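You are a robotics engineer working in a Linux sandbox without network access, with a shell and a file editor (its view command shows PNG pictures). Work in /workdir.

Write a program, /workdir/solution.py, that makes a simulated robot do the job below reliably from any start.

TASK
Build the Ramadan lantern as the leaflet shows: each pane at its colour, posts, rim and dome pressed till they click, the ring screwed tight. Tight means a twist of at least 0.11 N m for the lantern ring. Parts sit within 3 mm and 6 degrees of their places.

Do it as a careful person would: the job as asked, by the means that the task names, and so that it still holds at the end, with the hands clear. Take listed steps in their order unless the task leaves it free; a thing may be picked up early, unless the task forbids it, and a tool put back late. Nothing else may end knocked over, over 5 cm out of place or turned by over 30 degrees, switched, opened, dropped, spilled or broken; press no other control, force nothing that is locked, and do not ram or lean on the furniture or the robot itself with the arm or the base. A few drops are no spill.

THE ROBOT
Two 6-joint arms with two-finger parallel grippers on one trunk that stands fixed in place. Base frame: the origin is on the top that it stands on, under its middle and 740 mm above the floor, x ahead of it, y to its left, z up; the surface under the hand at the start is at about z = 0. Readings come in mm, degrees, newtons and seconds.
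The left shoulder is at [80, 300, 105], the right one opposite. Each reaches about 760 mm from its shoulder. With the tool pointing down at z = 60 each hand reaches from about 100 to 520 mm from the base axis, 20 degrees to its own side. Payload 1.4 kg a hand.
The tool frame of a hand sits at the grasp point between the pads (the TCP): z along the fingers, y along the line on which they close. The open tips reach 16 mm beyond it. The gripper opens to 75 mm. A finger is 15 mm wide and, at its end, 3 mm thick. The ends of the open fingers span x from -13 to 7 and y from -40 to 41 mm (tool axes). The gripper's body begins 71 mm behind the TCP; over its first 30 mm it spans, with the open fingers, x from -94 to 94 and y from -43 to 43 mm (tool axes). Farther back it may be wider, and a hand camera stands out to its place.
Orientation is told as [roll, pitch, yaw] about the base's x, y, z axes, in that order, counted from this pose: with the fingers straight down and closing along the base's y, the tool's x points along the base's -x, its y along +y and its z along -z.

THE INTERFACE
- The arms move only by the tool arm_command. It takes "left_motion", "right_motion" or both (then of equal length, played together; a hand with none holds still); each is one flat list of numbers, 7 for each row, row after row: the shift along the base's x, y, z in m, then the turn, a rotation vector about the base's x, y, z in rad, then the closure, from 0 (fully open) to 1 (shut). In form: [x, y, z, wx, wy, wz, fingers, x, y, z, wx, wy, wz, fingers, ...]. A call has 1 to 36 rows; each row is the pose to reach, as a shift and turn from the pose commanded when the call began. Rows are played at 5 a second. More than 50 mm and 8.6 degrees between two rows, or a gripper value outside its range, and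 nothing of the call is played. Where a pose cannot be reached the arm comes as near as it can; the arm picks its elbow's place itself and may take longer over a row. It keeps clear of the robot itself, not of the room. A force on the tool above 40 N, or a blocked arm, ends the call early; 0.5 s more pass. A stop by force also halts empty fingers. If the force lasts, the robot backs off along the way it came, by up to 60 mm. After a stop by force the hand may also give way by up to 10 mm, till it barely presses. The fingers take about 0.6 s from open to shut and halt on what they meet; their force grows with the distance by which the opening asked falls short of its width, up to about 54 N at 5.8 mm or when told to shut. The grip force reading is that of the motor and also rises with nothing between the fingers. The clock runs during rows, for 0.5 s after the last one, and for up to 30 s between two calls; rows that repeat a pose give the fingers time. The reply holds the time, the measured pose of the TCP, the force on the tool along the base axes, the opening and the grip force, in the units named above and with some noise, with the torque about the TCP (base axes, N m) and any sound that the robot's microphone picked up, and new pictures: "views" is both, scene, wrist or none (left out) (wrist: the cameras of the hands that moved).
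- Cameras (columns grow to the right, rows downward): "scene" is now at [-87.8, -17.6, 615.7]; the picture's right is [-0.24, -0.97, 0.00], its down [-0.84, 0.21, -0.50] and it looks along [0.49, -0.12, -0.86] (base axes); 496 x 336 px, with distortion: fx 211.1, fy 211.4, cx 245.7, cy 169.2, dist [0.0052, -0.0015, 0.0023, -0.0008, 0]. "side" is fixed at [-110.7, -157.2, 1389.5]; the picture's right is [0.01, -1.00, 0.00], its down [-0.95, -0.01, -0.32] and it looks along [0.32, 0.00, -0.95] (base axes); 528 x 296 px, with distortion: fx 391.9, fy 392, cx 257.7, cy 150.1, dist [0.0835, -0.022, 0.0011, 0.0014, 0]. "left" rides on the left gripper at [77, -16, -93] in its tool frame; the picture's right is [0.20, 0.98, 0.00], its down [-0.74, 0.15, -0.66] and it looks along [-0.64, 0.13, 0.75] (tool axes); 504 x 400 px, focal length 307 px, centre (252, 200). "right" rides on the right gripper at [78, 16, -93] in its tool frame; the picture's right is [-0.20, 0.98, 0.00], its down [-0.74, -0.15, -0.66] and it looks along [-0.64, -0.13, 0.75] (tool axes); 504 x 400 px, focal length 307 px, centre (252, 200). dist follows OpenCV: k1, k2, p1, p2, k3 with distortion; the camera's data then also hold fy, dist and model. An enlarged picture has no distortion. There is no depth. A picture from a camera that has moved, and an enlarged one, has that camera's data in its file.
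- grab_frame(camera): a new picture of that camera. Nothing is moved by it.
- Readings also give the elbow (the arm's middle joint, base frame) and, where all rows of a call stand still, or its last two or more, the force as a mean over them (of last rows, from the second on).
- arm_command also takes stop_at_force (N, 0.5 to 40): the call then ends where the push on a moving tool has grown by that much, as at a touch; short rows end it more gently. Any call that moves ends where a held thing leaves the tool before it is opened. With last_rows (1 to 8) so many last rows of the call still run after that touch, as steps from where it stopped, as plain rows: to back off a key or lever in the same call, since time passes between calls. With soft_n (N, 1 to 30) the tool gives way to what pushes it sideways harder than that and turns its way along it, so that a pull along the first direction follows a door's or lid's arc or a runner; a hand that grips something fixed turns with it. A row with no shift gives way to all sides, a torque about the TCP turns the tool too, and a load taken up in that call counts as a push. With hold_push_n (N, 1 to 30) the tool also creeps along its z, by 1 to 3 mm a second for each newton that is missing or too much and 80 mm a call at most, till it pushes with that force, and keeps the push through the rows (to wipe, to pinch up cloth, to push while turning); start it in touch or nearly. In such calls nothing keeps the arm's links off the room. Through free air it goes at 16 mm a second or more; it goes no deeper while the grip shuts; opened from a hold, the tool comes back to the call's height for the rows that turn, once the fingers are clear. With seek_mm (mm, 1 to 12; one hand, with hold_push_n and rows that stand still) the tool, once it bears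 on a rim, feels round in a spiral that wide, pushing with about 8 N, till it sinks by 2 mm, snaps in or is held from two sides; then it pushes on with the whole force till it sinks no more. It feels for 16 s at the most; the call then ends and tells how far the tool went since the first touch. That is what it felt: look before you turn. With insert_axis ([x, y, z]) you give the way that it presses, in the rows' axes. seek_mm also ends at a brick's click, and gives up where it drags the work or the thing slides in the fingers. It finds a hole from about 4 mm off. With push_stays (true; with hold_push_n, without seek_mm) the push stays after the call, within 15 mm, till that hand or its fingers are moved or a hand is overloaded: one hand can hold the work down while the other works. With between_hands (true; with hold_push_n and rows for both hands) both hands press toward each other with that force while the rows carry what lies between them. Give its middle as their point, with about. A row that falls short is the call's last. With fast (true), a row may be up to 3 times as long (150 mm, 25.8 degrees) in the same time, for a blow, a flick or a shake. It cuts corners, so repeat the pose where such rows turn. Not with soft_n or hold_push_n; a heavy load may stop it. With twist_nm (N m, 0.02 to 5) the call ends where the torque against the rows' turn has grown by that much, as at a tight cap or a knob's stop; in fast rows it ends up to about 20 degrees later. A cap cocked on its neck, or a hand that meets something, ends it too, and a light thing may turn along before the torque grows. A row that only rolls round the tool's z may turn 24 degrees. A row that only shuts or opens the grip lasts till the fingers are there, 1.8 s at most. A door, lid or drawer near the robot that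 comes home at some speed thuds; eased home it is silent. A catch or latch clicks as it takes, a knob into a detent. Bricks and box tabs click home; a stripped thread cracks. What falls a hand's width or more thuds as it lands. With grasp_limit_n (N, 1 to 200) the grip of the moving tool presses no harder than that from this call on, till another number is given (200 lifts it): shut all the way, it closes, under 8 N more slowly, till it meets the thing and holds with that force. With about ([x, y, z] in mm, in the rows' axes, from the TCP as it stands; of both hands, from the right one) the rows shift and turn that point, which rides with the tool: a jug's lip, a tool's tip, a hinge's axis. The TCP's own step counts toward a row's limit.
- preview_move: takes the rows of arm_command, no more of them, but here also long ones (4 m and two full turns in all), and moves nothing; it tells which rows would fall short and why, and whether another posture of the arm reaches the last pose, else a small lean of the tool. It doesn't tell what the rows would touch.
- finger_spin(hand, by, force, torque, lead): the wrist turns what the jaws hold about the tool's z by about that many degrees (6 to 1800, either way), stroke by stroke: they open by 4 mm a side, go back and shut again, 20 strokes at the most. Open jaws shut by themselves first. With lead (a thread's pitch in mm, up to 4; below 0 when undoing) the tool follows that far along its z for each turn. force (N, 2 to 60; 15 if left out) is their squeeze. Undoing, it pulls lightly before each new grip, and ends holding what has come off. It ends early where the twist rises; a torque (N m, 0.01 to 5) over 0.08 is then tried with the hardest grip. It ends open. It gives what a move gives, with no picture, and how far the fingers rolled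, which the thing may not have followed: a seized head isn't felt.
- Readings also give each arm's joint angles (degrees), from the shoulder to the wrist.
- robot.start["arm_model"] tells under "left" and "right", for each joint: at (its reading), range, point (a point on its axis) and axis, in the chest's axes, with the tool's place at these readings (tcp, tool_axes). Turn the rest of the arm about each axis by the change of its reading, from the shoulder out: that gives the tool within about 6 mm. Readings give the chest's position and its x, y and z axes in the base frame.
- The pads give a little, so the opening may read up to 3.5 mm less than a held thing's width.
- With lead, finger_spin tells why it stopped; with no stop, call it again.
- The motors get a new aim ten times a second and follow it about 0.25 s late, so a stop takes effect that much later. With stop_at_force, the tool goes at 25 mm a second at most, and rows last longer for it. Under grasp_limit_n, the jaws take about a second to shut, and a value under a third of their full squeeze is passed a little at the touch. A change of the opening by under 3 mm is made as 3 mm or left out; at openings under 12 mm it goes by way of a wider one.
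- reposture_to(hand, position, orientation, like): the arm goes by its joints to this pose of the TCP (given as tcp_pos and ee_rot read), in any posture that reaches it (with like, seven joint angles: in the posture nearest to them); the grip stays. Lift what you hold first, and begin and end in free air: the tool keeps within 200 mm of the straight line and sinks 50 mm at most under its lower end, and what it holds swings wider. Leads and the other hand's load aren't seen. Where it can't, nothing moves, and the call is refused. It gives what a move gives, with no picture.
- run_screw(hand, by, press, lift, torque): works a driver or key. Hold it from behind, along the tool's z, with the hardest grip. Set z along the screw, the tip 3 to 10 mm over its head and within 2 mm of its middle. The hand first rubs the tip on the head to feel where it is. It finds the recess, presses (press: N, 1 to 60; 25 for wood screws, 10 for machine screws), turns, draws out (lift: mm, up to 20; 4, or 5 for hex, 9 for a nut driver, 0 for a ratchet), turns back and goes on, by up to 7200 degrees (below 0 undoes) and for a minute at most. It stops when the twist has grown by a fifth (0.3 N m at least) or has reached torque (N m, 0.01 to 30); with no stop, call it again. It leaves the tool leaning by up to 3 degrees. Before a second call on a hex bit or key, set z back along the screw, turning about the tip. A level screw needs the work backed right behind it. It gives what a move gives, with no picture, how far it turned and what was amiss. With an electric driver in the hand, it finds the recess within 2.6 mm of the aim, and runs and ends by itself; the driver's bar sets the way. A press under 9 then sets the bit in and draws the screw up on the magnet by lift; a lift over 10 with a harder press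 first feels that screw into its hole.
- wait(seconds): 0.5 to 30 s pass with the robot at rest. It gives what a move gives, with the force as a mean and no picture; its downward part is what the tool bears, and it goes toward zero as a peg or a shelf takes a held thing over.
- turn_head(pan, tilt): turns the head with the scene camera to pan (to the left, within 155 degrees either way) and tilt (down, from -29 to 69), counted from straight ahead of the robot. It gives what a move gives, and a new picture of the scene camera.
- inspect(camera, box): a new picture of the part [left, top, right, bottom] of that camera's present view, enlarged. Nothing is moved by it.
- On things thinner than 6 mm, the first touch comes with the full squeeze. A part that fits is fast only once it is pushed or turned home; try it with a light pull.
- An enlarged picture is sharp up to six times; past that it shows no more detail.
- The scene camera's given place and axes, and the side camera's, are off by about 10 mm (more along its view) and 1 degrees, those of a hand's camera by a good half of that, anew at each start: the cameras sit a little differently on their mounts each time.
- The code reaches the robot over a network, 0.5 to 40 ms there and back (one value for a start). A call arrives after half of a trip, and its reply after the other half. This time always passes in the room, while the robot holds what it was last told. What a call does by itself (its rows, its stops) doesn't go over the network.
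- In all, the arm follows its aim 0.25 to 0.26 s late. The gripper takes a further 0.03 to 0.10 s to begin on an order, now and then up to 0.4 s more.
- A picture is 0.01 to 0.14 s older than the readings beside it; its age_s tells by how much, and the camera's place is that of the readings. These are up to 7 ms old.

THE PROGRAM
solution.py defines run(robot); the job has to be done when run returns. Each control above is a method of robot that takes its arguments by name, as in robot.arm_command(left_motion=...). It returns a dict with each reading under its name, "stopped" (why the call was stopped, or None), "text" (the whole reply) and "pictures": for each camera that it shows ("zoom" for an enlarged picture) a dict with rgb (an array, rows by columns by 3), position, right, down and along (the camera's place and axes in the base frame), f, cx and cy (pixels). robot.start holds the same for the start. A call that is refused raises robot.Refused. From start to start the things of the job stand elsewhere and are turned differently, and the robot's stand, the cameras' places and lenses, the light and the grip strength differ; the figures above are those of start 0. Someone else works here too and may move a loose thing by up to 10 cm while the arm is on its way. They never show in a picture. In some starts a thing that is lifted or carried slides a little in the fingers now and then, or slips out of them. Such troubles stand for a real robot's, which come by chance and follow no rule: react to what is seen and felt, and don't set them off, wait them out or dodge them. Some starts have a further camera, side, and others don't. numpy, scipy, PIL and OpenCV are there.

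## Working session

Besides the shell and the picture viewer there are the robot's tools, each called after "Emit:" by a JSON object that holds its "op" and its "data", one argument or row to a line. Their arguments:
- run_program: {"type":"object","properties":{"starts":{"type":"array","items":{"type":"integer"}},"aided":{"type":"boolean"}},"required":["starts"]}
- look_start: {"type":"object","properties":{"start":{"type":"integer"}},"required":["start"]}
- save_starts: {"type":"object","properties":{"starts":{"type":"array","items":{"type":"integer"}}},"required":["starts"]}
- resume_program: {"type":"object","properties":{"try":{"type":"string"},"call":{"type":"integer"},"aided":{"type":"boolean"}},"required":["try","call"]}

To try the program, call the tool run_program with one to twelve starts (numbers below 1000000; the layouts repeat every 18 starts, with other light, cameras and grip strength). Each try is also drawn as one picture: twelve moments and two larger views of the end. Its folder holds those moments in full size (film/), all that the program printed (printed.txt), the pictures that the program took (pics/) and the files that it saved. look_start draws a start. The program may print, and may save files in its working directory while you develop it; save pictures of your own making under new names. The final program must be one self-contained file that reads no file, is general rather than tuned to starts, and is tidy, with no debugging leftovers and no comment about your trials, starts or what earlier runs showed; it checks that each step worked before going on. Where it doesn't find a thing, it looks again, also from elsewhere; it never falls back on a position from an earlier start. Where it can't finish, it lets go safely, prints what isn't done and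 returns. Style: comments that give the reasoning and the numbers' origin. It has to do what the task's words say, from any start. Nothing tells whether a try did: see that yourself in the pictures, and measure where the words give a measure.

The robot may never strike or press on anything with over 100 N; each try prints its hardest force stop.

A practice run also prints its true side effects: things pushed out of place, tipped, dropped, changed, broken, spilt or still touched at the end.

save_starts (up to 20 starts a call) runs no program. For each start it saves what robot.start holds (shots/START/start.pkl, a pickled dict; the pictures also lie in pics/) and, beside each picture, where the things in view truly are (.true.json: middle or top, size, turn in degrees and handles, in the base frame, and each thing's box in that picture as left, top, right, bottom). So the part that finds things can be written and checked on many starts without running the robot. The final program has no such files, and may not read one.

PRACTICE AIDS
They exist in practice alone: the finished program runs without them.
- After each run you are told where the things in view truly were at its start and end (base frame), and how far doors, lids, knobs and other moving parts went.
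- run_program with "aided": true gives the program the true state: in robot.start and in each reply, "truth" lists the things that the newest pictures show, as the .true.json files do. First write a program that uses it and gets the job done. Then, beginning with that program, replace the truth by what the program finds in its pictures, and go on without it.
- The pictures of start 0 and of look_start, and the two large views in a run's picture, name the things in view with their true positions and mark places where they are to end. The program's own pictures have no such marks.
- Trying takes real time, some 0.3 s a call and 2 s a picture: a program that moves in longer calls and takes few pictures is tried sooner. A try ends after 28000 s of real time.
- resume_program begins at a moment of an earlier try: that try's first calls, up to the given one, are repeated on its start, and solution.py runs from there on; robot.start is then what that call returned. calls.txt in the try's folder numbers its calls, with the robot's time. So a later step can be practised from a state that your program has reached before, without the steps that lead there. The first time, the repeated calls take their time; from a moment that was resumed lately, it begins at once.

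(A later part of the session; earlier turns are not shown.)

```bash
cd /workdir; cat /tmp/bash_jobs.1000/662020c665fa/rc 2>/dev/null; cat /tmp/bash_jobs.1000/662020c665fa/stdout | tail -30; for l in 0 17 10 7; do echo == $l; tail -5 tmp/o_${l}_3.txt; done; ps aux | grep python | head
```

```text
#!/bin/bash
# many.sh "layouts" seed opts...
export OMP_NUM_THREADS=1 OPENBLAS_NUM_THREADS=1; cp /workdir/solution.py /workdir/tmp/sol_$$.py; export SOL=/workdir/tmp/sol_$$.py
L=$1; S=$2; shift 2
echo $L | tr ' ' '\n' | xargs -P 2 -I{} sh -c "timeout 900 python3 /workdir/dev/sim.py {} $S $* > /workdir/tmp/o_{}_$S.txt 2>&1"
for l in $L; do echo "== $l"; uniq -c /workdir/tmp/o_${l}_$S.txt | tail -n 12 | cut -c5-200; done; rm $SOL
== 0
red pane: the left arm finds no free way
BUILT
real 336 sim 1031 calls 836 arm 84 pics 30
RESULT 0 3 in base: 17 snapped 8 twist 0.25
== 17
   SIM 459 HIT right post -1.5 ball 19 
   SIM 663 HIT left rim -1.7 ball 20 
BUILT
real 255 sim 1074 calls 857 arm 84 pics 30
RESULT 17 3 in base: 17 snapped 8 twist 0.31
== 10
post: the post is not where it was
post: the post is not where it was
GAVE UP no success with the post in 5 tries
real 131 sim 503 calls 467 arm 20 pics 17
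RESULT 10 3 in base: 8 snapped 1 twist None
== 7
agent    10071  0.0  0.0   3660  2372 ?        S    15:07   0:00 xargs -P 2 -I{} sh -c timeout 900 python3 /workdir/dev/sim.py {} 3  > /workdir/tmp/o_{}_3.txt 2>&1
agent    10090  0.0  0.1   5260  4192 ?        S    15:13   0:00 sh -c timeout 900 python3 /workdir/dev/sim.py 7 3  > /workdir/tmp/o_7_3.txt 2>&1
agent    10091  0.0  0.0   7696  3192 ?        S    15:13   0:00 timeout 900 python3 /workdir/dev/sim.py 7 3
agent    10121  0.0  0.0   4320  2644 ?        S    15:17   0:00 grep python
```

```bash
cd /workdir; wc -l dev/*.py; cat tmp/many.sh
```

```text
   181 dev/arm.py
    69 dev/body.py
   201 dev/cell.py
    92 dev/dbg.py
    32 dev/dv.py
   229 dev/find.py
   163 dev/geo.py
    65 dev/kin.py
    10 dev/main.py
    55 dev/makers.py
    73 dev/parts.py
   171 dev/room.py
   349 dev/see.py
   235 dev/sim.py
   360 dev/skills.py
   567 dev/steps.py
    29 dev/t1.py
    40 dev/t10.py
    47 dev/t11.py
    16 dev/t12.py
    20 dev/t13.py
    18 dev/t14.py
    10 dev/t15.py
    15 dev/t16.py
    29 dev/t17.py
    25 dev/t18.py
    30 dev/t19.py
    33 dev/t2.py
    16 dev/t20.py
    14 dev/t21.py
    27 dev/t22.py
    19 dev/t3.py
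    44 dev/t4.py
    24 dev/t5.py
    11 dev/t6.py
    26 dev/t7.py
    13 dev/t8.py
    28 dev/t9.py
    24 dev/tcom.py
    52 dev/x0.py
    34 dev/x1.py
  3496 total
#!/bin/bash
# many.sh "layouts" seed opts...
export OMP_NUM_THREADS=1 OPENBLAS_NUM_THREADS=1; cp /workdir/solution.py /workdir/tmp/sol_$$.py; export SOL=/workdir/tmp/sol_$$.py
L=$1; S=$2; shift 2
echo $L | tr ' ' '\n' | xargs -P 2 -I{} sh -c "timeout 900 python3 /workdir/dev/sim.py {} $S $* > /workdir/tmp/o_{}_$S.txt 2>&1"
for l in $L; do echo "== $l"; uniq -c /workdir/tmp/o_${l}_$S.txt | tail -n 12 | cut -c5-200; done; rm $SOL
```

```bash
cd /workdir; cat dev/skills.py
```

```text
# ---------------------------------------------------------------- taking a thing

class Hold:
    """Ways to take a thing: tool poses on it, what each costs, the opening to come with and its width there.

    bear is how far below the grasp to aim where the fingertips are to rest on a shoulder of the part, and
    lead is the length of the straight way up to the grasp."""

    def __init__(self, poses, costs, opening, width, bear=0.0, lead=40.0):
        self.poses, self.costs = poses.reshape(-1, 4, 4), np.broadcast_to(costs, poses.shape[:-2]).ravel()
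        self.opening, self.width, self.bear, self.lead = opening, width, bear, lead


def held_at(point, tilt, pad=(2, 0, 8)):
    """Tool poses that point along a part's x, tilted so far, and have this point of it on this spot of the pads."""
    return shifted(*point) @ ry(-np.asarray(tilt, float)) @ DOWN @ shifted(*-np.array(pad, float))


def on_axis(height, tilts, inset=4.0):
    """Grasps on a round part with the fingertips' low corners at about this height, and its axis so far in from them."""
    return held_at((0, 0, height + inset * np.tan(np.radians(tilts))), tilts, (7 - inset, 0, TIP))


def ease(arm, poses, opening, ignore):
    """How comfortably the empty arm takes each of these tool poses: joint range to spare plus room.

    Other things being equal, the wrist is best left unrolled, and the arm away from where it has balked."""
    postures = ik(arm.hand, poses)
    spare = arm.margin(postures)
    score = np.full(spare.shape, -np.inf)
    if np.any(spare > 2):
        room = clearance(arm, postures[spare > 2], opening, ignore, loaded=False, alone=True, enough=12.0)
        score[spare > 2] = np.where(room > 0, np.minimum(spare[spare > 2], 14) + room, -np.inf)
    balks = np.sum(np.linalg.norm(postures[..., None, :] - arm.balked, axis=-1) < 15, -1)
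    return score - 0.03 * np.abs(postures[..., 5]) - 10 * balks


def approach(T, distance):
    """The tool pose so far before a grasp: between straight up and straight back along the fingers."""
    away = np.asarray(Z - 0.6 * T[..., :3, 2])
    out = np.array(T)
    out[..., :3, 3] += distance * away / np.linalg.norm(away, axis=-1, keepdims=True)
    return out


def ease_at(arm, poses, opening, ignore, height=30.0):
    """The same for a whole visit to each of these grasps: coming up to it, and moving straight up or down there."""
    score = ease(arm, poses, opening, ignore)
    for others_too in (approach(poses, 40), shifted(z=height) @ poses):
        open_yet = np.isfinite(score)
        score[open_yet] = np.minimum(score[open_yet], ease(arm, others_too[open_yet], opening, ignore))
    return score


def choose_grasp(cell, part, holds, goals, hover):
    """The way to take a part with which both taking it and setting it down at one of the goals are easiest.

    Returns the arm, the hold, the tool's pose on the part and the part's pose, turned to suit; or None."""
    best, choice = -np.inf, None
    for arm, hold in itertools.product(cell.arms.values(), holds):
        take = ease_at(arm, (part.T @ part.alike)[:, None] @ hold.poses, hold.opening, [part]) - hold.costs
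        usable = np.flatnonzero(np.isfinite(take).any(0))
        if len(usable):
            score = take[:, usable] + ease_at(arm, goals[:, None] @ hold.poses[usable], hold.opening, [part], hover).max(0)
            i, j = np.unravel_index(np.argmax(score), score.shape)
            if score[i, j] > best:
                best, choice = score[i, j], (arm, hold, hold.poses[usable[j]], part.T @ part.alike[i])
    note('grasp', part.name, best, *((choice[0].hand, choice[2], ik(choice[0].hand, choice[3] @ choice[2])) if choice else ()))
    return choice


def take(arm, part, hold, grasp):
    """Come up to a part, looking at it on the way, and close on it."""
    # A part in a holder is held to its place but may lean; on the table it is the other way round.
    doubt = {'shift': (4, 4, 2), 'tilt': (2, 2, 3)} if part.holder else {}
    arm.closure = 1 - hold.opening / FULL_OPENING
    arm.travel(approach(part.T @ grasp, hold.lead))
    if not see(arm, part, search=14, **doubt):
        raise Trouble('the %s is not where it was' % part.name)
    arm.line(approach(part.T @ grasp, 14))
    see(arm, part, search=0, **doubt)
    if hold.bear:
        arm.settle(shifted(z=9) @ part.T @ grasp, (2, 0, TIP))
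        arm.line(shifted(z=-hold.bear) @ part.T @ grasp, step=3, touching=True)
    else:
        arm.settle(part.T @ grasp, (2, 0, 8), 1.5, 2)
    off = sixes(inv(arm.T) @ part.T @ grasp)
    note('at grasp', off)
    arm.fingers(0)
    note('closed', arm.width, DBG['last'][arm.hand + '_gripper_force'])
    lean = math.degrees(math.asin(grasp[2, 1])) * part.round
    if not max(hold.width - 5.0, 1.0) < arm.width < hold.width + 2.5 + 0.3 * abs(lean):
        arm.fingers(hold.opening)
        arm.line(approach(arm.T, hold.lead))
        raise Trouble('the fingers missed the %s' % part.name)
    # The pads have centred the part between them and turned it flat against them.
    part.holder, part.seat, part.clicked = None, None, False
    arm.hold(part, small(off * [1, 0, 1, 0, 1, 0]) @ inv(grasp))
    if abs(lean) > 1:
        see_lean(arm)


def see_lean(arm):
    """Lift a round part that was taken askew, and see how far the pads have turned it flat."""
    part = arm.held
    arm.line(shifted(z=8) @ arm.T)
    view, pads = arm.cell.look(arm.hand, apply(part.T, part.points), 22), arm.T @ shifted(2, 0, 8)
    flat = np.cross(part.T[:3, 2], unit(part.T[:3, 2] - pads[:3, 1] * (part.T[:3, 2] @ pads[:3, 1])))
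    fits = [fit([view], part.model, pose(turn(share * flat), pads[:3, 3]) @ shifted(*-pads[:3, 3]) @ part.T,
                1.5, 2.5, 3, pads, others(arm.cell, part)) for share in (1.0, 0.66, 0.33, 0.0)]
    found = max(fits, key=lambda body: body.share * body.count)
    note('lean', [(round(b.share, 2), b.count) for b in fits], found.T, view=view, items=[(part.model, found.T)])
    part.T = found.T
    arm.hold(part, inv(arm.T) @ part.T)


def grab(cell, part, holds, goals, hover):
    """Take and lift a part so that it can be set down at one of the goals. Returns the arm, or None if no grasp will do."""
    for arm in cell.arms.values():
        if arm.held is part:
            return arm
    choice = choose_grasp(cell, part, holds, goals, hover)
    whole = part.holder or part
    if whole is part or whole.slack:
        arm = choice[0] if choice else cell.nearest_arm(part)
        if not look_over(arm, whole):
            raise Trouble('the %s is not where it was' % whole.name)
        choice = choose_grasp(cell, part, holds, goals, hover)
    if choice:
        arm, hold, grasp, part.T = choice
        take(arm, part, hold, grasp)
        arm.line(shifted(z=30) @ arm.T)
        note('lifted', arm.width)
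        return arm


def easiest(arm, goals, hover):
    """Of the poses that would all do for the held part, the one that the arm reaches best."""
    score = ease_at(arm, goals @ inv(arm.grip), arm.width + 10, [arm.held], hover)
    if np.isinf(score.max()):
        raise Trouble('the %s cannot be brought to its place as it is held' % arm.held.name)
    return np.argmax(score)


def let_go(arm, gap=14.0, away=35.0):
    """Open the fingers by so much and draw them away."""
    part, arm.held = arm.held, None
    arm.fingers(min(arm.width + gap, FULL_OPENING))
    arm.line(approach(arm.T, away))
    return part


# ---------------------------------------------------------------- bringing a part into the lantern

def lantern_body(cell, without=None):
    """The base with what is built into it. Panes and candle stand loosely, so nothing is measured by them."""
    model, parts = list(cell.base.model), [part for part in cell.parts_in(cell.base) if part is not without]
    for part in parts:
        for q in part.model:
            colour = 'gold' if q.colour == 'brass' else q.colour
            model.append(Piece(colour, q.points, q.normal, q.rough or colour in COLOURS + ('wax', 'white')).placed(part.seat))
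    return Body(model, cell.base.T, (3, 3, 2), (0.6, 0.6, 1.2), blockers=others(cell, cell.base, *parts))


def facing(camera, target):
    return angle(target - camera[:3, 3], camera[:3, :3] @ (0, -0.2, 1)) < 25


def watch(arm, target):
    """See to it that a second camera has this spot in view, past the lantern and across the holding hand's own view.

    That is the head's or the other hand's where they are, if they will do; else the other hand goes to a better place."""
    cell, other = arm.cell, arm.other
    choices = np.vstack([other.joints, other.joints, viewpoints(other, target, (190, 330), 1200, 80, (15, 75))])
    blockers = others(cell, arm.held) + arm_blockers(arm.hand, arm.joints, arm.width)
    spots, own = target + np.vstack([circle(7, 2, 6), circle(7, 18, 6)]), unit((target - cell.camera(arm.hand)[:3, 3])[:2])
    cameras = other.camera(choices)
    cameras[0] = cell.camera('scene')
    sight = target - cameras[:, :3, 3]
    sight /= np.linalg.norm(sight, axis=1, keepdims=True)
    score = np.abs(sight[:, 0] * own[1] - sight[:, 1] * own[0]) - np.abs(sight[:, 2] + 0.5) \
        - 0.003 * np.linalg.norm(choices - other.joints, axis=1) + 0.02 * arms_apart(other, choices, 40.0)
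    score[:2] += 0.5, 0.3 if facing(cameras[1], target) else -9
    shortlist = np.union1d(np.argsort(-score)[:60], [0, 1])
    shown = np.array([1 - hidden(T[:3, 3], spots, blockers).mean() for T in cameras[shortlist]])
    for best in shortlist[np.argsort(-score[shortlist] - 2.5 * shown)[:3]]:
        note('watch', best, len(choices), sight[best], score[best], shown[list(shortlist).index(best)])
        with contextlib.suppress(Trouble):
            return best < 2 or other.travel(choices[best], parking=True)


def measure(arm, part, search=0.0):
    """See the part and the lantern in the same pictures, so that no error of the arm comes between them.

    One camera tells little of a slide along its line of sight, so all three look. Returns the part's fit."""
    cell = arm.cell
    lantern = lantern_body(cell, part)
    around = apply(cell.base.T, np.vstack([q.points for q in lantern.model if not q.rough]))
    points = np.vstack([apply(part.T, part.points), around[around[:, 2] > part.T[2, 3] - 125]])
    near = cell.look(arm.hand, points, 8 + search)
    fit_together([(near, lantern, None)], 8)
    note('lantern', lantern.x[:3], np.degrees(lantern.x[3:]), lantern.share, lantern.count)
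    sure, views = lantern.good(0.3, 30), []
    if sure:
        cell.put(cell.base, lantern.T)
    for name in ['scene'] + [arm.other.hand] * facing(cell.camera(arm.other.hand), points.mean(0)):
        far, seen = cell.look(name, points, 8 + search), lantern_body(cell, part)
        fit_together([(far, seen, None)], 8)
        note('  far', name, seen.x[:3], seen.share, seen.count)
        if seen.good(0.5, 50):
            far.place(inv(seen.motion) @ far.T)
            views.append(far)
    if not sure and not views:
        note('  ', view=near, items=[(lantern.model, lantern.T, lantern.blockers)])
        raise Trouble('the lantern is not where it was')
    # A part that has slid in the fingers may also have swung about the pads.
    tries, pads, loose = [], arm.T @ shifted(2, 0, 8), 2.0 if search else 1.0
    swings = sorted([0] + [side * a for a in (3, 6, 9, 13, 18, 24, 31) for side in (-1, 1) if a <= 6 + 2 * search], key=abs)
    for swing in swings if part is arm.held else (0,):
        lantern = lantern_body(cell, part)
        if part is arm.held:
            body = Body(part.model, pads @ ry(swing) @ inv(pads) @ part.T, loose * np.array([1.3, 0.4, 1.3]),
                        loose * np.array([0.5, 1.3, 0.5]), pads, others(cell, part))
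        else:
            body = Body(part.model, part.T, (loose, loose, 3), (1.5, 1.5, 6), blockers=others(cell, part))
        fit_together([(near, lantern, None), (near, body, None)] + [(far, body, lantern) for far in views], search)
        tries.append((body, lantern))
        note('held', swing, body.x[:3], np.degrees(body.x[3:]), body.share, body.count, 'rel', inv(lantern.T) @ body.T)
        if body.good(0.78):
            break
    body, lantern = max(tries, key=lambda pair: pair[0].share * pair[0].count)
    for v in views: v.place(lantern.motion @ v.T)  # DBG
    cell.put(cell.base, lantern.T)
    for v in [near] + views: note('  ', view=v, items=[(part.model, body.T, others(cell, part)), (lantern.model, lantern.T, lantern.blockers)])
    if body.good(0.3) and part is arm.held:
        part.T, arm.grip = body.T, inv(arm.T) @ body.T
    return body


def tool_for(arm, place):
    """The tool pose that has the held part at this pose on the base."""
    return arm.cell.base.T @ place @ inv(arm.grip)


def offset(arm, place):
    """Shift (mm) and turn (degrees) of the held part from this pose on the base."""
    return sixes(inv(arm.cell.base.T @ place) @ arm.T @ arm.grip)


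def see_held(arm, search=0.0):
    """Measure how the held part lies over the lantern; where that is unclear, search farther for it."""
    if not measure(arm, arm.held, search).good(0.55) and not measure(arm, arm.held, search + 7).good(0.4):
        raise Trouble('the %s is not seen in the hand' % arm.held.name)


def bring(arm, place):
    """Carry the held part to this pose on the base, and see how it lies in the hand."""
    cell = arm.cell
    cell.put(cell.base, level(cell.base.T))
    arm.travel(tool_for(arm, place))
    watch(arm, apply(cell.base.T @ place, (0, 0, 0)))
    see_held(arm, 6)


def hover(arm, place, point=(0, 0, 0)):
    """Bring this point of the held part to where it is at this pose on the base, going by fresh pictures."""
    arm.line(tool_for(arm, place))
    for _ in range(3):
        see_held(arm)
        miss = norm(apply(arm.held.T, point) - apply(arm.cell.base.T @ place, point))
        arm.settle(tool_for(arm, place), apply(arm.grip, point), tries=2)
        note('hover', miss, offset(arm, place))
        if miss < 3.0:
            break


# Where to try next (mm) when a part bears on the edge of its opening.
NUDGES = [(0, 0), (0, 0)] + [tuple(p[:2]) for p in circle(2.5, 0, 3)]


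def pecks(arm, entry, point=(0, 0, 0), depth=4.5):
    """Lower the held part into an opening, which it meets at the pose entry; where it bears, rub it round lightly.

    Yields each time that the part has sunk in, and goes on trying for as long as it is asked to."""
    def sunk():
        return (apply(arm.cell.base.T @ entry, point) - apply(arm.held.T, point))[2]

    for nudge in NUDGES:
        there = shifted(*nudge) @ entry
        hover(arm, shifted(z=3) @ there, point)
        arm.line(tool_for(arm, shifted(z=-depth) @ there), step=2, touching=True)
        note('peck', nudge, sunk(), offset(arm, entry), arm.force)
        for radius in (1.6, 3.2):
            if sunk() < 0.45 * depth:
                round_trip = np.vstack([circle(radius, -depth, 8), (radius, 0, -depth), (0, 0, -depth)])
                arm.line(*[tool_for(arm, shifted(*p) @ there) for p in round_trip], step=2, touching=True)
                note('rub', radius, sunk(), offset(arm, entry), arm.force)
        if sunk() > 0.45 * depth:
            yield
        arm.line(shifted(z=max(4 + sunk(), 2)) @ arm.T, step=3, touching=True)
    raise Trouble('the %s finds no way into its place' % arm.held.name)


def downward(arm, force, point=(0, 0, 0)):
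    """The joint torques that push this point of the held part, or of the empty tool, straight down with so many newtons."""
    return arm.torques(np.r_[-force * Z, 0, 0, 0], apply(arm.grip, point) if arm.held else point)


def press(arm, seat, forces, point=(0, 0, 0)):
    """Press the held part straight down at this point of it, harder and harder, until it clicks.

    With nothing under it the soft arm would dive by 2 to 4 mm for each newton. So the first push is light,
    and before a hard one the part has to be seen over its seat."""
    for force in (4, *forces):
        if force > 14:
            measure(arm, arm.held)
        off = offset(arm, seat)
        if arm.held.clicked or force > 4 and not (norm(off[:2]) < 5 and -3.5 < off[2] < 6):
            break
        arm.line(shifted(z=-max(off[2], 0) - 1) @ arm.T, step=1, push=downward(arm, force, point), touching=True)
        note('press', force, arm.held.clicked, offset(arm, seat), arm.force, arm.width)
    # Some push is left on, or the arm's spring-back might pull the part off again.
    arm.relax(push=downward(arm, 2.5 * (offset(arm, seat)[2] > -8), point))
    return arm.held.clicked


def lower(arm, seat, beyond):
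    """Let a loosely fitting part down to its seat; the command goes so far beyond it. Tells whether it got there."""
    arm.line(tool_for(arm, shifted(z=-beyond) @ seat), step=2, touching=True)
    note('lowered', offset(arm, seat), arm.force)
    return offset(arm, seat)[2] < 3.5


def check_seat(arm, part, search=0.0):
    """See whether a part that is not held sits at the seat that it was brought to, and note that or where else it is.

    Tells whether it was seen."""
    cell, seat = arm.cell, part.seat
    part.holder, part.T = None, cell.base.T @ seat
    found = measure(arm, part, search)
    off = sixes(inv(cell.base.T @ seat) @ found.T)
    note('LEFT', part.name, off, found.share, found.count)
    if found.good(0.3) and norm(off[:3]) < 4.5 and norm(off[3:5]) < 6 and (part.clicked or not part.clicks):
        cell.set_in(part, cell.base, seat)
    elif found.good(0.5):
        part.T = found.T
    return found.good(0.5) or part.holder is cell.base


def confirm(arm, part):
    check_seat(arm, part)
    if part.holder is None:
        raise Trouble('the %s %s' % (part.name, 'has not clicked' if part.clicks and not part.clicked else 'is not seen in its place'))


def leave(arm, gap):
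    """Let go of the part and see that it sits in its place."""
    confirm(arm, let_go(arm, gap))
```

```bash
cd /workdir; sed -n 1,300p dev/steps.py
```

```text
# ---------------------------------------------------------------- making room, and putting things right

def recover(cell, thing):
    """After a failed step, get the hands clear and find out where the thing is."""
    for arm in cell.arms.values():
        part = arm.held
        if arm.push.any() and not (part and part.clicked):
            arm.relax()
        if part and (arm.width < 0.4 * arm.held_width or part not in cell.parts or part.clicked):
            let_go(arm, 12)
        elif clearance(arm, arm.joints)[0] < 8 or part and part.T[2, 3] < 15:
            with contextlib.suppress(Trouble):
                arm.line(shifted(z=25) @ arm.T if part else approach(arm.T, 30))
    if thing in (cell.left.held, cell.right.held):
        return
    if thing.T is not None and thing.holder is not cell.base:
        arm = cell.nearest_arm(thing)
        if thing.holder:
            if not look_over(arm, thing.holder):
                locate(cell, thing.holder)
            if look_over(arm, thing):
                return
        elif thing.seat is not None and norm((thing.T - cell.base.T @ thing.seat)[:2, 3]) < 25:
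            check_base(cell)
            thing.T = cell.base.T @ thing.seat
            if turn_to(arm, apply(thing.T, thing.middle), (170, 260), [thing]) and check_seat(arm, thing, 6):
                return
        elif abs(apply(thing.T, thing.points)[:, 2].min()) < 8 and look_over(arm, thing):
            return
    if thing.holder is not cell.base:
        locate(cell, thing)


def has_gone(cell, thing):
    """Whether the head has a good sight of the thing's place, and the thing is not there."""
    found = glance(cell, 'scene', thing, shift=(6, 6, 3))
    return found.shown > 30 and found.share < 0.3 or found.good(0.6) and norm((found.T - thing.T)[:3, 3]) > 10


def check_base(cell):
    if has_gone(cell, cell.base):
        locate(cell, cell.base)


def check_table(cell):
    """Someone else works here too: find anew whatever is no longer at its place on the table."""
    for thing in [cell.base] + cell.parts:
        if thing.holder is None and thing not in (cell.left.held, cell.right.held) \
                and (thing.T is None or apply(thing.T, thing.points)[:, 2].min() < 8 and has_gone(cell, thing)):
            locate(cell, thing)


def persist(cell, thing, step, tries=5):
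    """Do a step with a thing; after each failure, take stock and begin it again."""
    for attempt in range(tries):
        try:
            note('=====', getattr(step, '__name__', 'pull'), thing.name, attempt, DBG['time'])
            if attempt:
                recover(cell, thing)
            return step(cell, thing)
        except Trouble as trouble:
            print('%s: %s' % (thing.name, trouble))
            note('TROUBLE', thing.name, trouble, where(trouble))
    raise Trouble('no success with the %s in %d tries' % (thing.name, tries))


def in_the_way(cell, site, spots, radius):
    """Whether things of this radius at these spots would stop the base on its way to the site, or crowd it there."""
    gaps = cdist(np.atleast_2d(spots)[:, :2], np.linspace(cell.base.T[:2, 3], site[:2], 12))
    # 160 mm leave the gripper's body room beside the finished lantern.
    return (gaps.min(1) < np.minimum(cell.base.radius + radius + 10, gaps[:, 0] - 1)) | (gaps[:, -1] < 160)


def free_spots(cell, part, arm, count):
    """Spots on the table, some way apart, that have room for the part and suit this arm."""
    spots = block(np.arange(160, 420, 15), np.arange(-560, 440, 15), (0,))
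    room = table_gaps(cell, spots, [part], part.radius + 70) - part.radius
    cost = np.abs(np.linalg.norm(spots - arm.shoulder, axis=1) - 250) + 0.3 * cdist(spots, part.T[None, :3, 3])[:, 0] - 2 * room
    cost[(room < 15) | in_the_way(cell, cell.site[:3, 3], spots, part.radius + 10)] = np.inf
    chosen = []
    while len(chosen) < count and np.isfinite(cost.min()):
        chosen.append(spots[np.argmin(cost)])
        cost[np.linalg.norm(spots - chosen[-1], axis=1) < 50] = np.inf
    return np.reshape(chosen, (-1, 3))


def put_down(arm, T):
    """Set the held part on the table in this pose."""
    arm.travel(shifted(z=25) @ T @ inv(arm.grip))
    arm.line(shifted(z=5) @ T @ inv(arm.grip))
    arm.line(shifted(z=-4) @ T @ inv(arm.grip), step=2, touching=True)
    let_go(arm).T = T


def shift(cell, part):
    """Move a part to a free spot, turned so that it is easy to take from there. Tells whether any grasp would do."""
    goals = []
    for arm in cell.arms.values():
        poses = (shifted(*free_spots(cell, part, arm, 3).T)[:, None] @ rz(np.arange(0, 360, 30)) @ part.rests[0]).reshape(-1, 4, 4)
        score = ease_at(arm, poses[:, None] @ part.hold.poses, part.hold.opening, [part]).max(1)
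        goals += list(poses[score > score.max(initial=-np.inf) - 4])
    if not goals:
        raise Trouble('there is no free spot for the %s' % part.name)
    goals = np.array(goals)
    arm = grab(cell, part, [part.hold] + part.spare, goals, 25)
    if arm:
        put_down(arm, goals[easiest(arm, goals, 25)])
        if not see(arm, part):
            raise Trouble('the %s is not where it was set down' % part.name)
    return arm is not None


def slide(cell, thing, hold, goal, force):
    """Pinch a thing that is too big to lift, and drag it over the table to the goal.

    It takes about so many newtons, which the arm is asked for beforehand; later it is asked for what it took."""
    own = [thing] + cell.parts_in(thing)
    scores = np.array([np.minimum(ease_at(arm, thing.T @ hold.poses, hold.opening, [thing]),
                                  ease_at(arm, goal @ hold.poses, hold.opening, own)) - hold.costs for arm in cell.arms.values()])
    if np.isinf(scores.max()):
        raise Trouble('no hand can drag the %s' % thing.name)
    i, k = np.unravel_index(np.argmax(scores), scores.shape)
    arm, moment = list(cell.arms.values())[i], 0.0
    note('slide', thing.name, arm.hand, scores.max(), thing.T, goal)
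    arm.other.park()
    if not look_over(arm, thing):
        raise Trouble('the %s is not where it was' % thing.name)
    take(arm, thing, hold, hold.poses[k])
    try:
        for _ in range(10):
            way, spin = (goal[:3, 3] - thing.T[:3, 3]) * (1, 1, 0), wrap(heading(goal[:, 0]) - heading(thing.T[:, 0]))
            left, centre = max(norm(way), 2 * abs(spin)), arm.grip[:3, 3]
            note('drag', thing.T, left, force, moment, arm.width, arm.force)
            if left < 8:
                break
            share = min(1.0, 30 / left)
            there = shifted(*thing.T[:2, 3] + share * way[:2]) @ rz(heading(thing.T[:, 0]) + share * spin)
            arm.line(there @ inv(arm.grip), push=arm.torques(np.r_[force * way / left, 0, 0, moment], centre), touching=True)
            wrench = arm.wrench(centre)
            force, moment = np.clip(wrench[:3] @ unit(way), 1, 14), np.clip(wrench[5], -0.7, 0.7)
        arm.relax()
    finally:
        let_go(arm, 12, hold.lead)
        cell.put(thing, level(thing.T))
    if not see(arm, thing, search=25):
        raise Trouble('the %s is not where it was dragged' % thing.name)


def pull_rack(cell, rack, part):
    """Pull a rack so that a part in it or beside it can be taken. It stays within 40 mm of its place, where 50 are allowed."""
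    def gap(T):
        edges = np.vstack([np.linspace(*corners, 12) for corners in rack.points[::2].reshape(2, 2, 3)])
        return table_gaps(cell, apply(T, edges), [rack] + cell.parts_in(rack), 5.0).min()

    start, best, goal = rack.T, -np.inf, None
    for distance, bend in itertools.product((26, 36), range(0, 360, 30)):
        T = rack.home @ shifted(*apply(rz(bend), distance * X))
        if gap(T) > min(gap(start), 3):
            cell.put(rack, T)
            score = max(ease_at(arm, (part.T @ part.alike)[:, None] @ hold.poses, hold.opening, [part]).max()
                        for arm in cell.arms.values() for hold in [part.hold] + part.spare) - 0.1 * distance
            note('pull', distance, bend, score)
            best, goal = max((best, goal), (score, T), key=lambda pair: pair[0])
    cell.put(rack, start)
    if goal is None or not cell.parts_in(rack):
        raise Trouble('no hand can take the %s' % part.name)
    # The handle is a pane or post near the rack's middle, taken low, so that the rack neither turns nor tips.
    handle = min(cell.parts_in(rack), key=lambda p: abs(p.seat[1, 3]))
    poses = handle.seat @ rz([0, 180])[:, None] @ held_at((-0.4 * handle.radius, 0, 42), [35, 42, 50])
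    width = np.ptp(handle.points[:, 1])
    slide(cell, rack, Hold(poses, 0.0, width + 12, width, lead=80), goal, 1.5)


def make_room(cell, part):
    """No grasp fits round a part, so move its nearest neighbour."""
    def gap(thing):
        return box_gap(apply(inv(thing.T), part.T[None, :3, 3]).T, thing.points)[0]

    neighbour = min((t for t in cell.racks + cell.parts if t is not part and t.holder is None and t.T is not None), key=gap)
    if gap(neighbour) > 110:
        raise Trouble('no hand can take the %s' % part.name)
    persist(cell, neighbour, functools.partial(pull_rack, part=part) if neighbour in cell.racks else shift, 2)


# ---------------------------------------------------------------- the steps of the leaflet

def choose_site(cell):
    """Where the base is to stand: near enough to the left arm for all six slots, and to the right for the top parts.

    From 320 and 380 mm on, the arms have to lean more and more. The panes' racks are on the left, so a
    corner of the base is to point at that shoulder: then each slot takes a pane with a moderate roll of the wrist."""
    base, sites = cell.base, block(np.arange(190, 271, 10), np.arange(-30, 71, 10), (0,))
    sites = np.vstack([sites, base.T[:3, 3] * (1, 1, 0)])
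    left, right, drag = cdist([cell.left.shoulder, cell.right.shoulder, sites[-1]], sites)
    loose = [part for part in cell.parts if part.holder is None]
    cost = np.maximum(left - 320, 0) / 10 + np.maximum(right - 380, 0) / 10 + 0.01 * drag \
        + np.maximum(150 - table_gaps(cell, sites, [base] + loose, 150.0), 0) / 10 + np.maximum(190 - sites[:, 0], 0) \
        + [3 * sum(in_the_way(cell, site, part.T[:3, 3], part.radius)[0] for part in loose) for site in sites]
    site, yaw = sites[np.argmin(cost)], heading(base.T[:, 0])
    return shifted(*site) @ rz(yaw + wrap(heading(site - cell.left.shoulder) - yaw, 60))


def set_base(cell, base):
    def off_site():
        off = sixes(inv(cell.site) @ base.T)
        return norm(off[:2]) > 14 or abs(off[5]) > 8

    check_table(cell)
    cell.site = choose_site(cell)
    note('site', cell.site, base.T)
    for part in cell.parts:
        if part.holder is None and in_the_way(cell, cell.site[:3, 3], part.T[:3, 3], part.radius)[0]:
            if not persist(cell, part, shift):
                raise Trouble('the %s cannot be moved out of the way' % part.name)
    if off_site():
        # One finger goes into the candle's well, the other outside a flat of the base.
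        poses = base.alike[:, None] @ held_at((0, (WELL_SIDE + BASE_SIDE) / 2, BASE_TOP - 8), [0, 8], (0, 0, TIP))
        slide(cell, base, Hold(poses, 0.0, 66, 52.5), cell.site, 5.0)
        if off_site():
            raise Trouble('the base has not come to its site')
    if norm(cell.marks[-1][:2] - base.T[:2, 3]) > 30:      # the arms' errors matter most where the lantern is built
        calibrate(cell, 3)


def fetch(cell, part, hover, turns=None):
    """Take a part for the lantern, if need be after setting it down afresh. Returns the arm and the seat, turned to suit it."""
    seats = part.place @ (part.alike if turns is None else turns)
    for _ in range(3):
        arm = grab(cell, part, [part.hold], cell.base.T @ seats, hover)
        if arm:
            part.seat = seats[easiest(arm, cell.base.T @ seats, hover)]
            return arm, part.seat
        if part.holder or not shift(cell, part):
            make_room(cell, part)
    raise Trouble('no hand can take the %s for the lantern' % part.name)


def set_candle(cell, candle):
    arm, seat = fetch(cell, candle, 35)
    bring(arm, shifted(z=35) @ seat)
    any(lower(arm, seat, 4) for _ in pecks(arm, shifted(z=BASE_TOP - WELL_FLOOR) @ seat))
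    leave(arm, 19)


def set_pane(cell, pane):
    """A pane goes in corner first, slides to the slot's end and then stands up, which needs no exact heading."""
    def slanted(along, height, slant=6.0):
        return seat @ shifted(21 + along, 0, height) @ ry(slant) @ shifted(-21)

    arm, seat = fetch(cell, pane, 30)
    top = BASE_TOP - WELL_FLOOR
    bring(arm, shifted(z=32) @ seat)
    for _ in pecks(arm, slanted(-3, top - 0.5), (21, 0, 0)):
        way = slanted(4, top - 4.5), slanted(4, top - 4.5, 0), slanted(0, top - 8, 0)
        arm.line(*[tool_for(arm, T) for T in way], step=2, touching=True)
        if lower(arm, seat, 3):
            break
    leave(arm, 11)


def set_post(cell, post):
    arm, seat = fetch(cell, post, 15)
    bring(arm, shifted(*14 * unit(seat[:2, 3]), 15) @ seat)
    any(press(arm, seat, (12, 18, 25)) for _ in pecks(arm, shifted(z=PIN_TOP - BASE_TOP) @ seat))
    leave(arm, 9)


def press_collar(cell, rim):
    """Press on two opposite corners of the rim's collar with the open fingers, which loads all six pins alike."""
    tilts, fingertips = np.array([10, 20, 30, 40]), (4, 0, TIP)
    poses = ((rim.seat @ rim.alike)[:, None] @ rz(90) @ held_at((0, 0, COLLAR_TOP), tilts, fingertips))
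    scores = np.array([ease_at(arm, cell.base.T @ poses, FULL_OPENING, [rim], 15) - 0.4 * tilts for arm in cell.arms.values()])
    if np.isinf(scores.max()):
        raise Trouble('no hand can press the rim')
    i, j, k = np.unravel_index(np.argmax(scores), scores.shape)
    arm, on_base = list(cell.arms.values())[i], poses[j, k]
    arm.closure = 0.0
    arm.travel(approach(cell.base.T @ on_base, 25))
    watch(arm, apply(rim.T, rim.middle))
    for height in (10, 4):
        measure(arm, rim)
        arm.settle(shifted(z=height) @ cell.base.T @ on_base, fingertips)
    goal = cell.base.T @ on_base
    arm.line(shifted(z=-3) @ goal, step=2, touching=True)
    for force in (4, 12, 19, 25, 30, 34):       # the robot gives up at 40 N, and presses up to 3 N harder than asked
        arm.line(shifted(z=-1.5) @ arm.T, step=0.8, push=downward(arm, force, fingertips), touching=True)
        sunk = (apply(goal, fingertips) - apply(arm.T, fingertips))[2]
        note('collar', force, rim.clicked, sixes(inv(goal) @ arm.T), sunk, arm.force, arm.width)
        if rim.clicked or sunk > 6 + 0.3 * force:       # the joints' flex alone makes it seem to sink 0.3 mm a newton
            break
    arm.relax()
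    arm.line(approach(arm.T, 35))
    return arm


def set_rim(cell, rim):
    """The rim is held at one side, so it is only laid on the pins with that grip."""
    arm, seat = fetch(cell, rim, 18)
    bring(arm, shifted(z=18) @ seat)
    for _ in pecks(arm, shifted(z=POST_PIN) @ seat):
```

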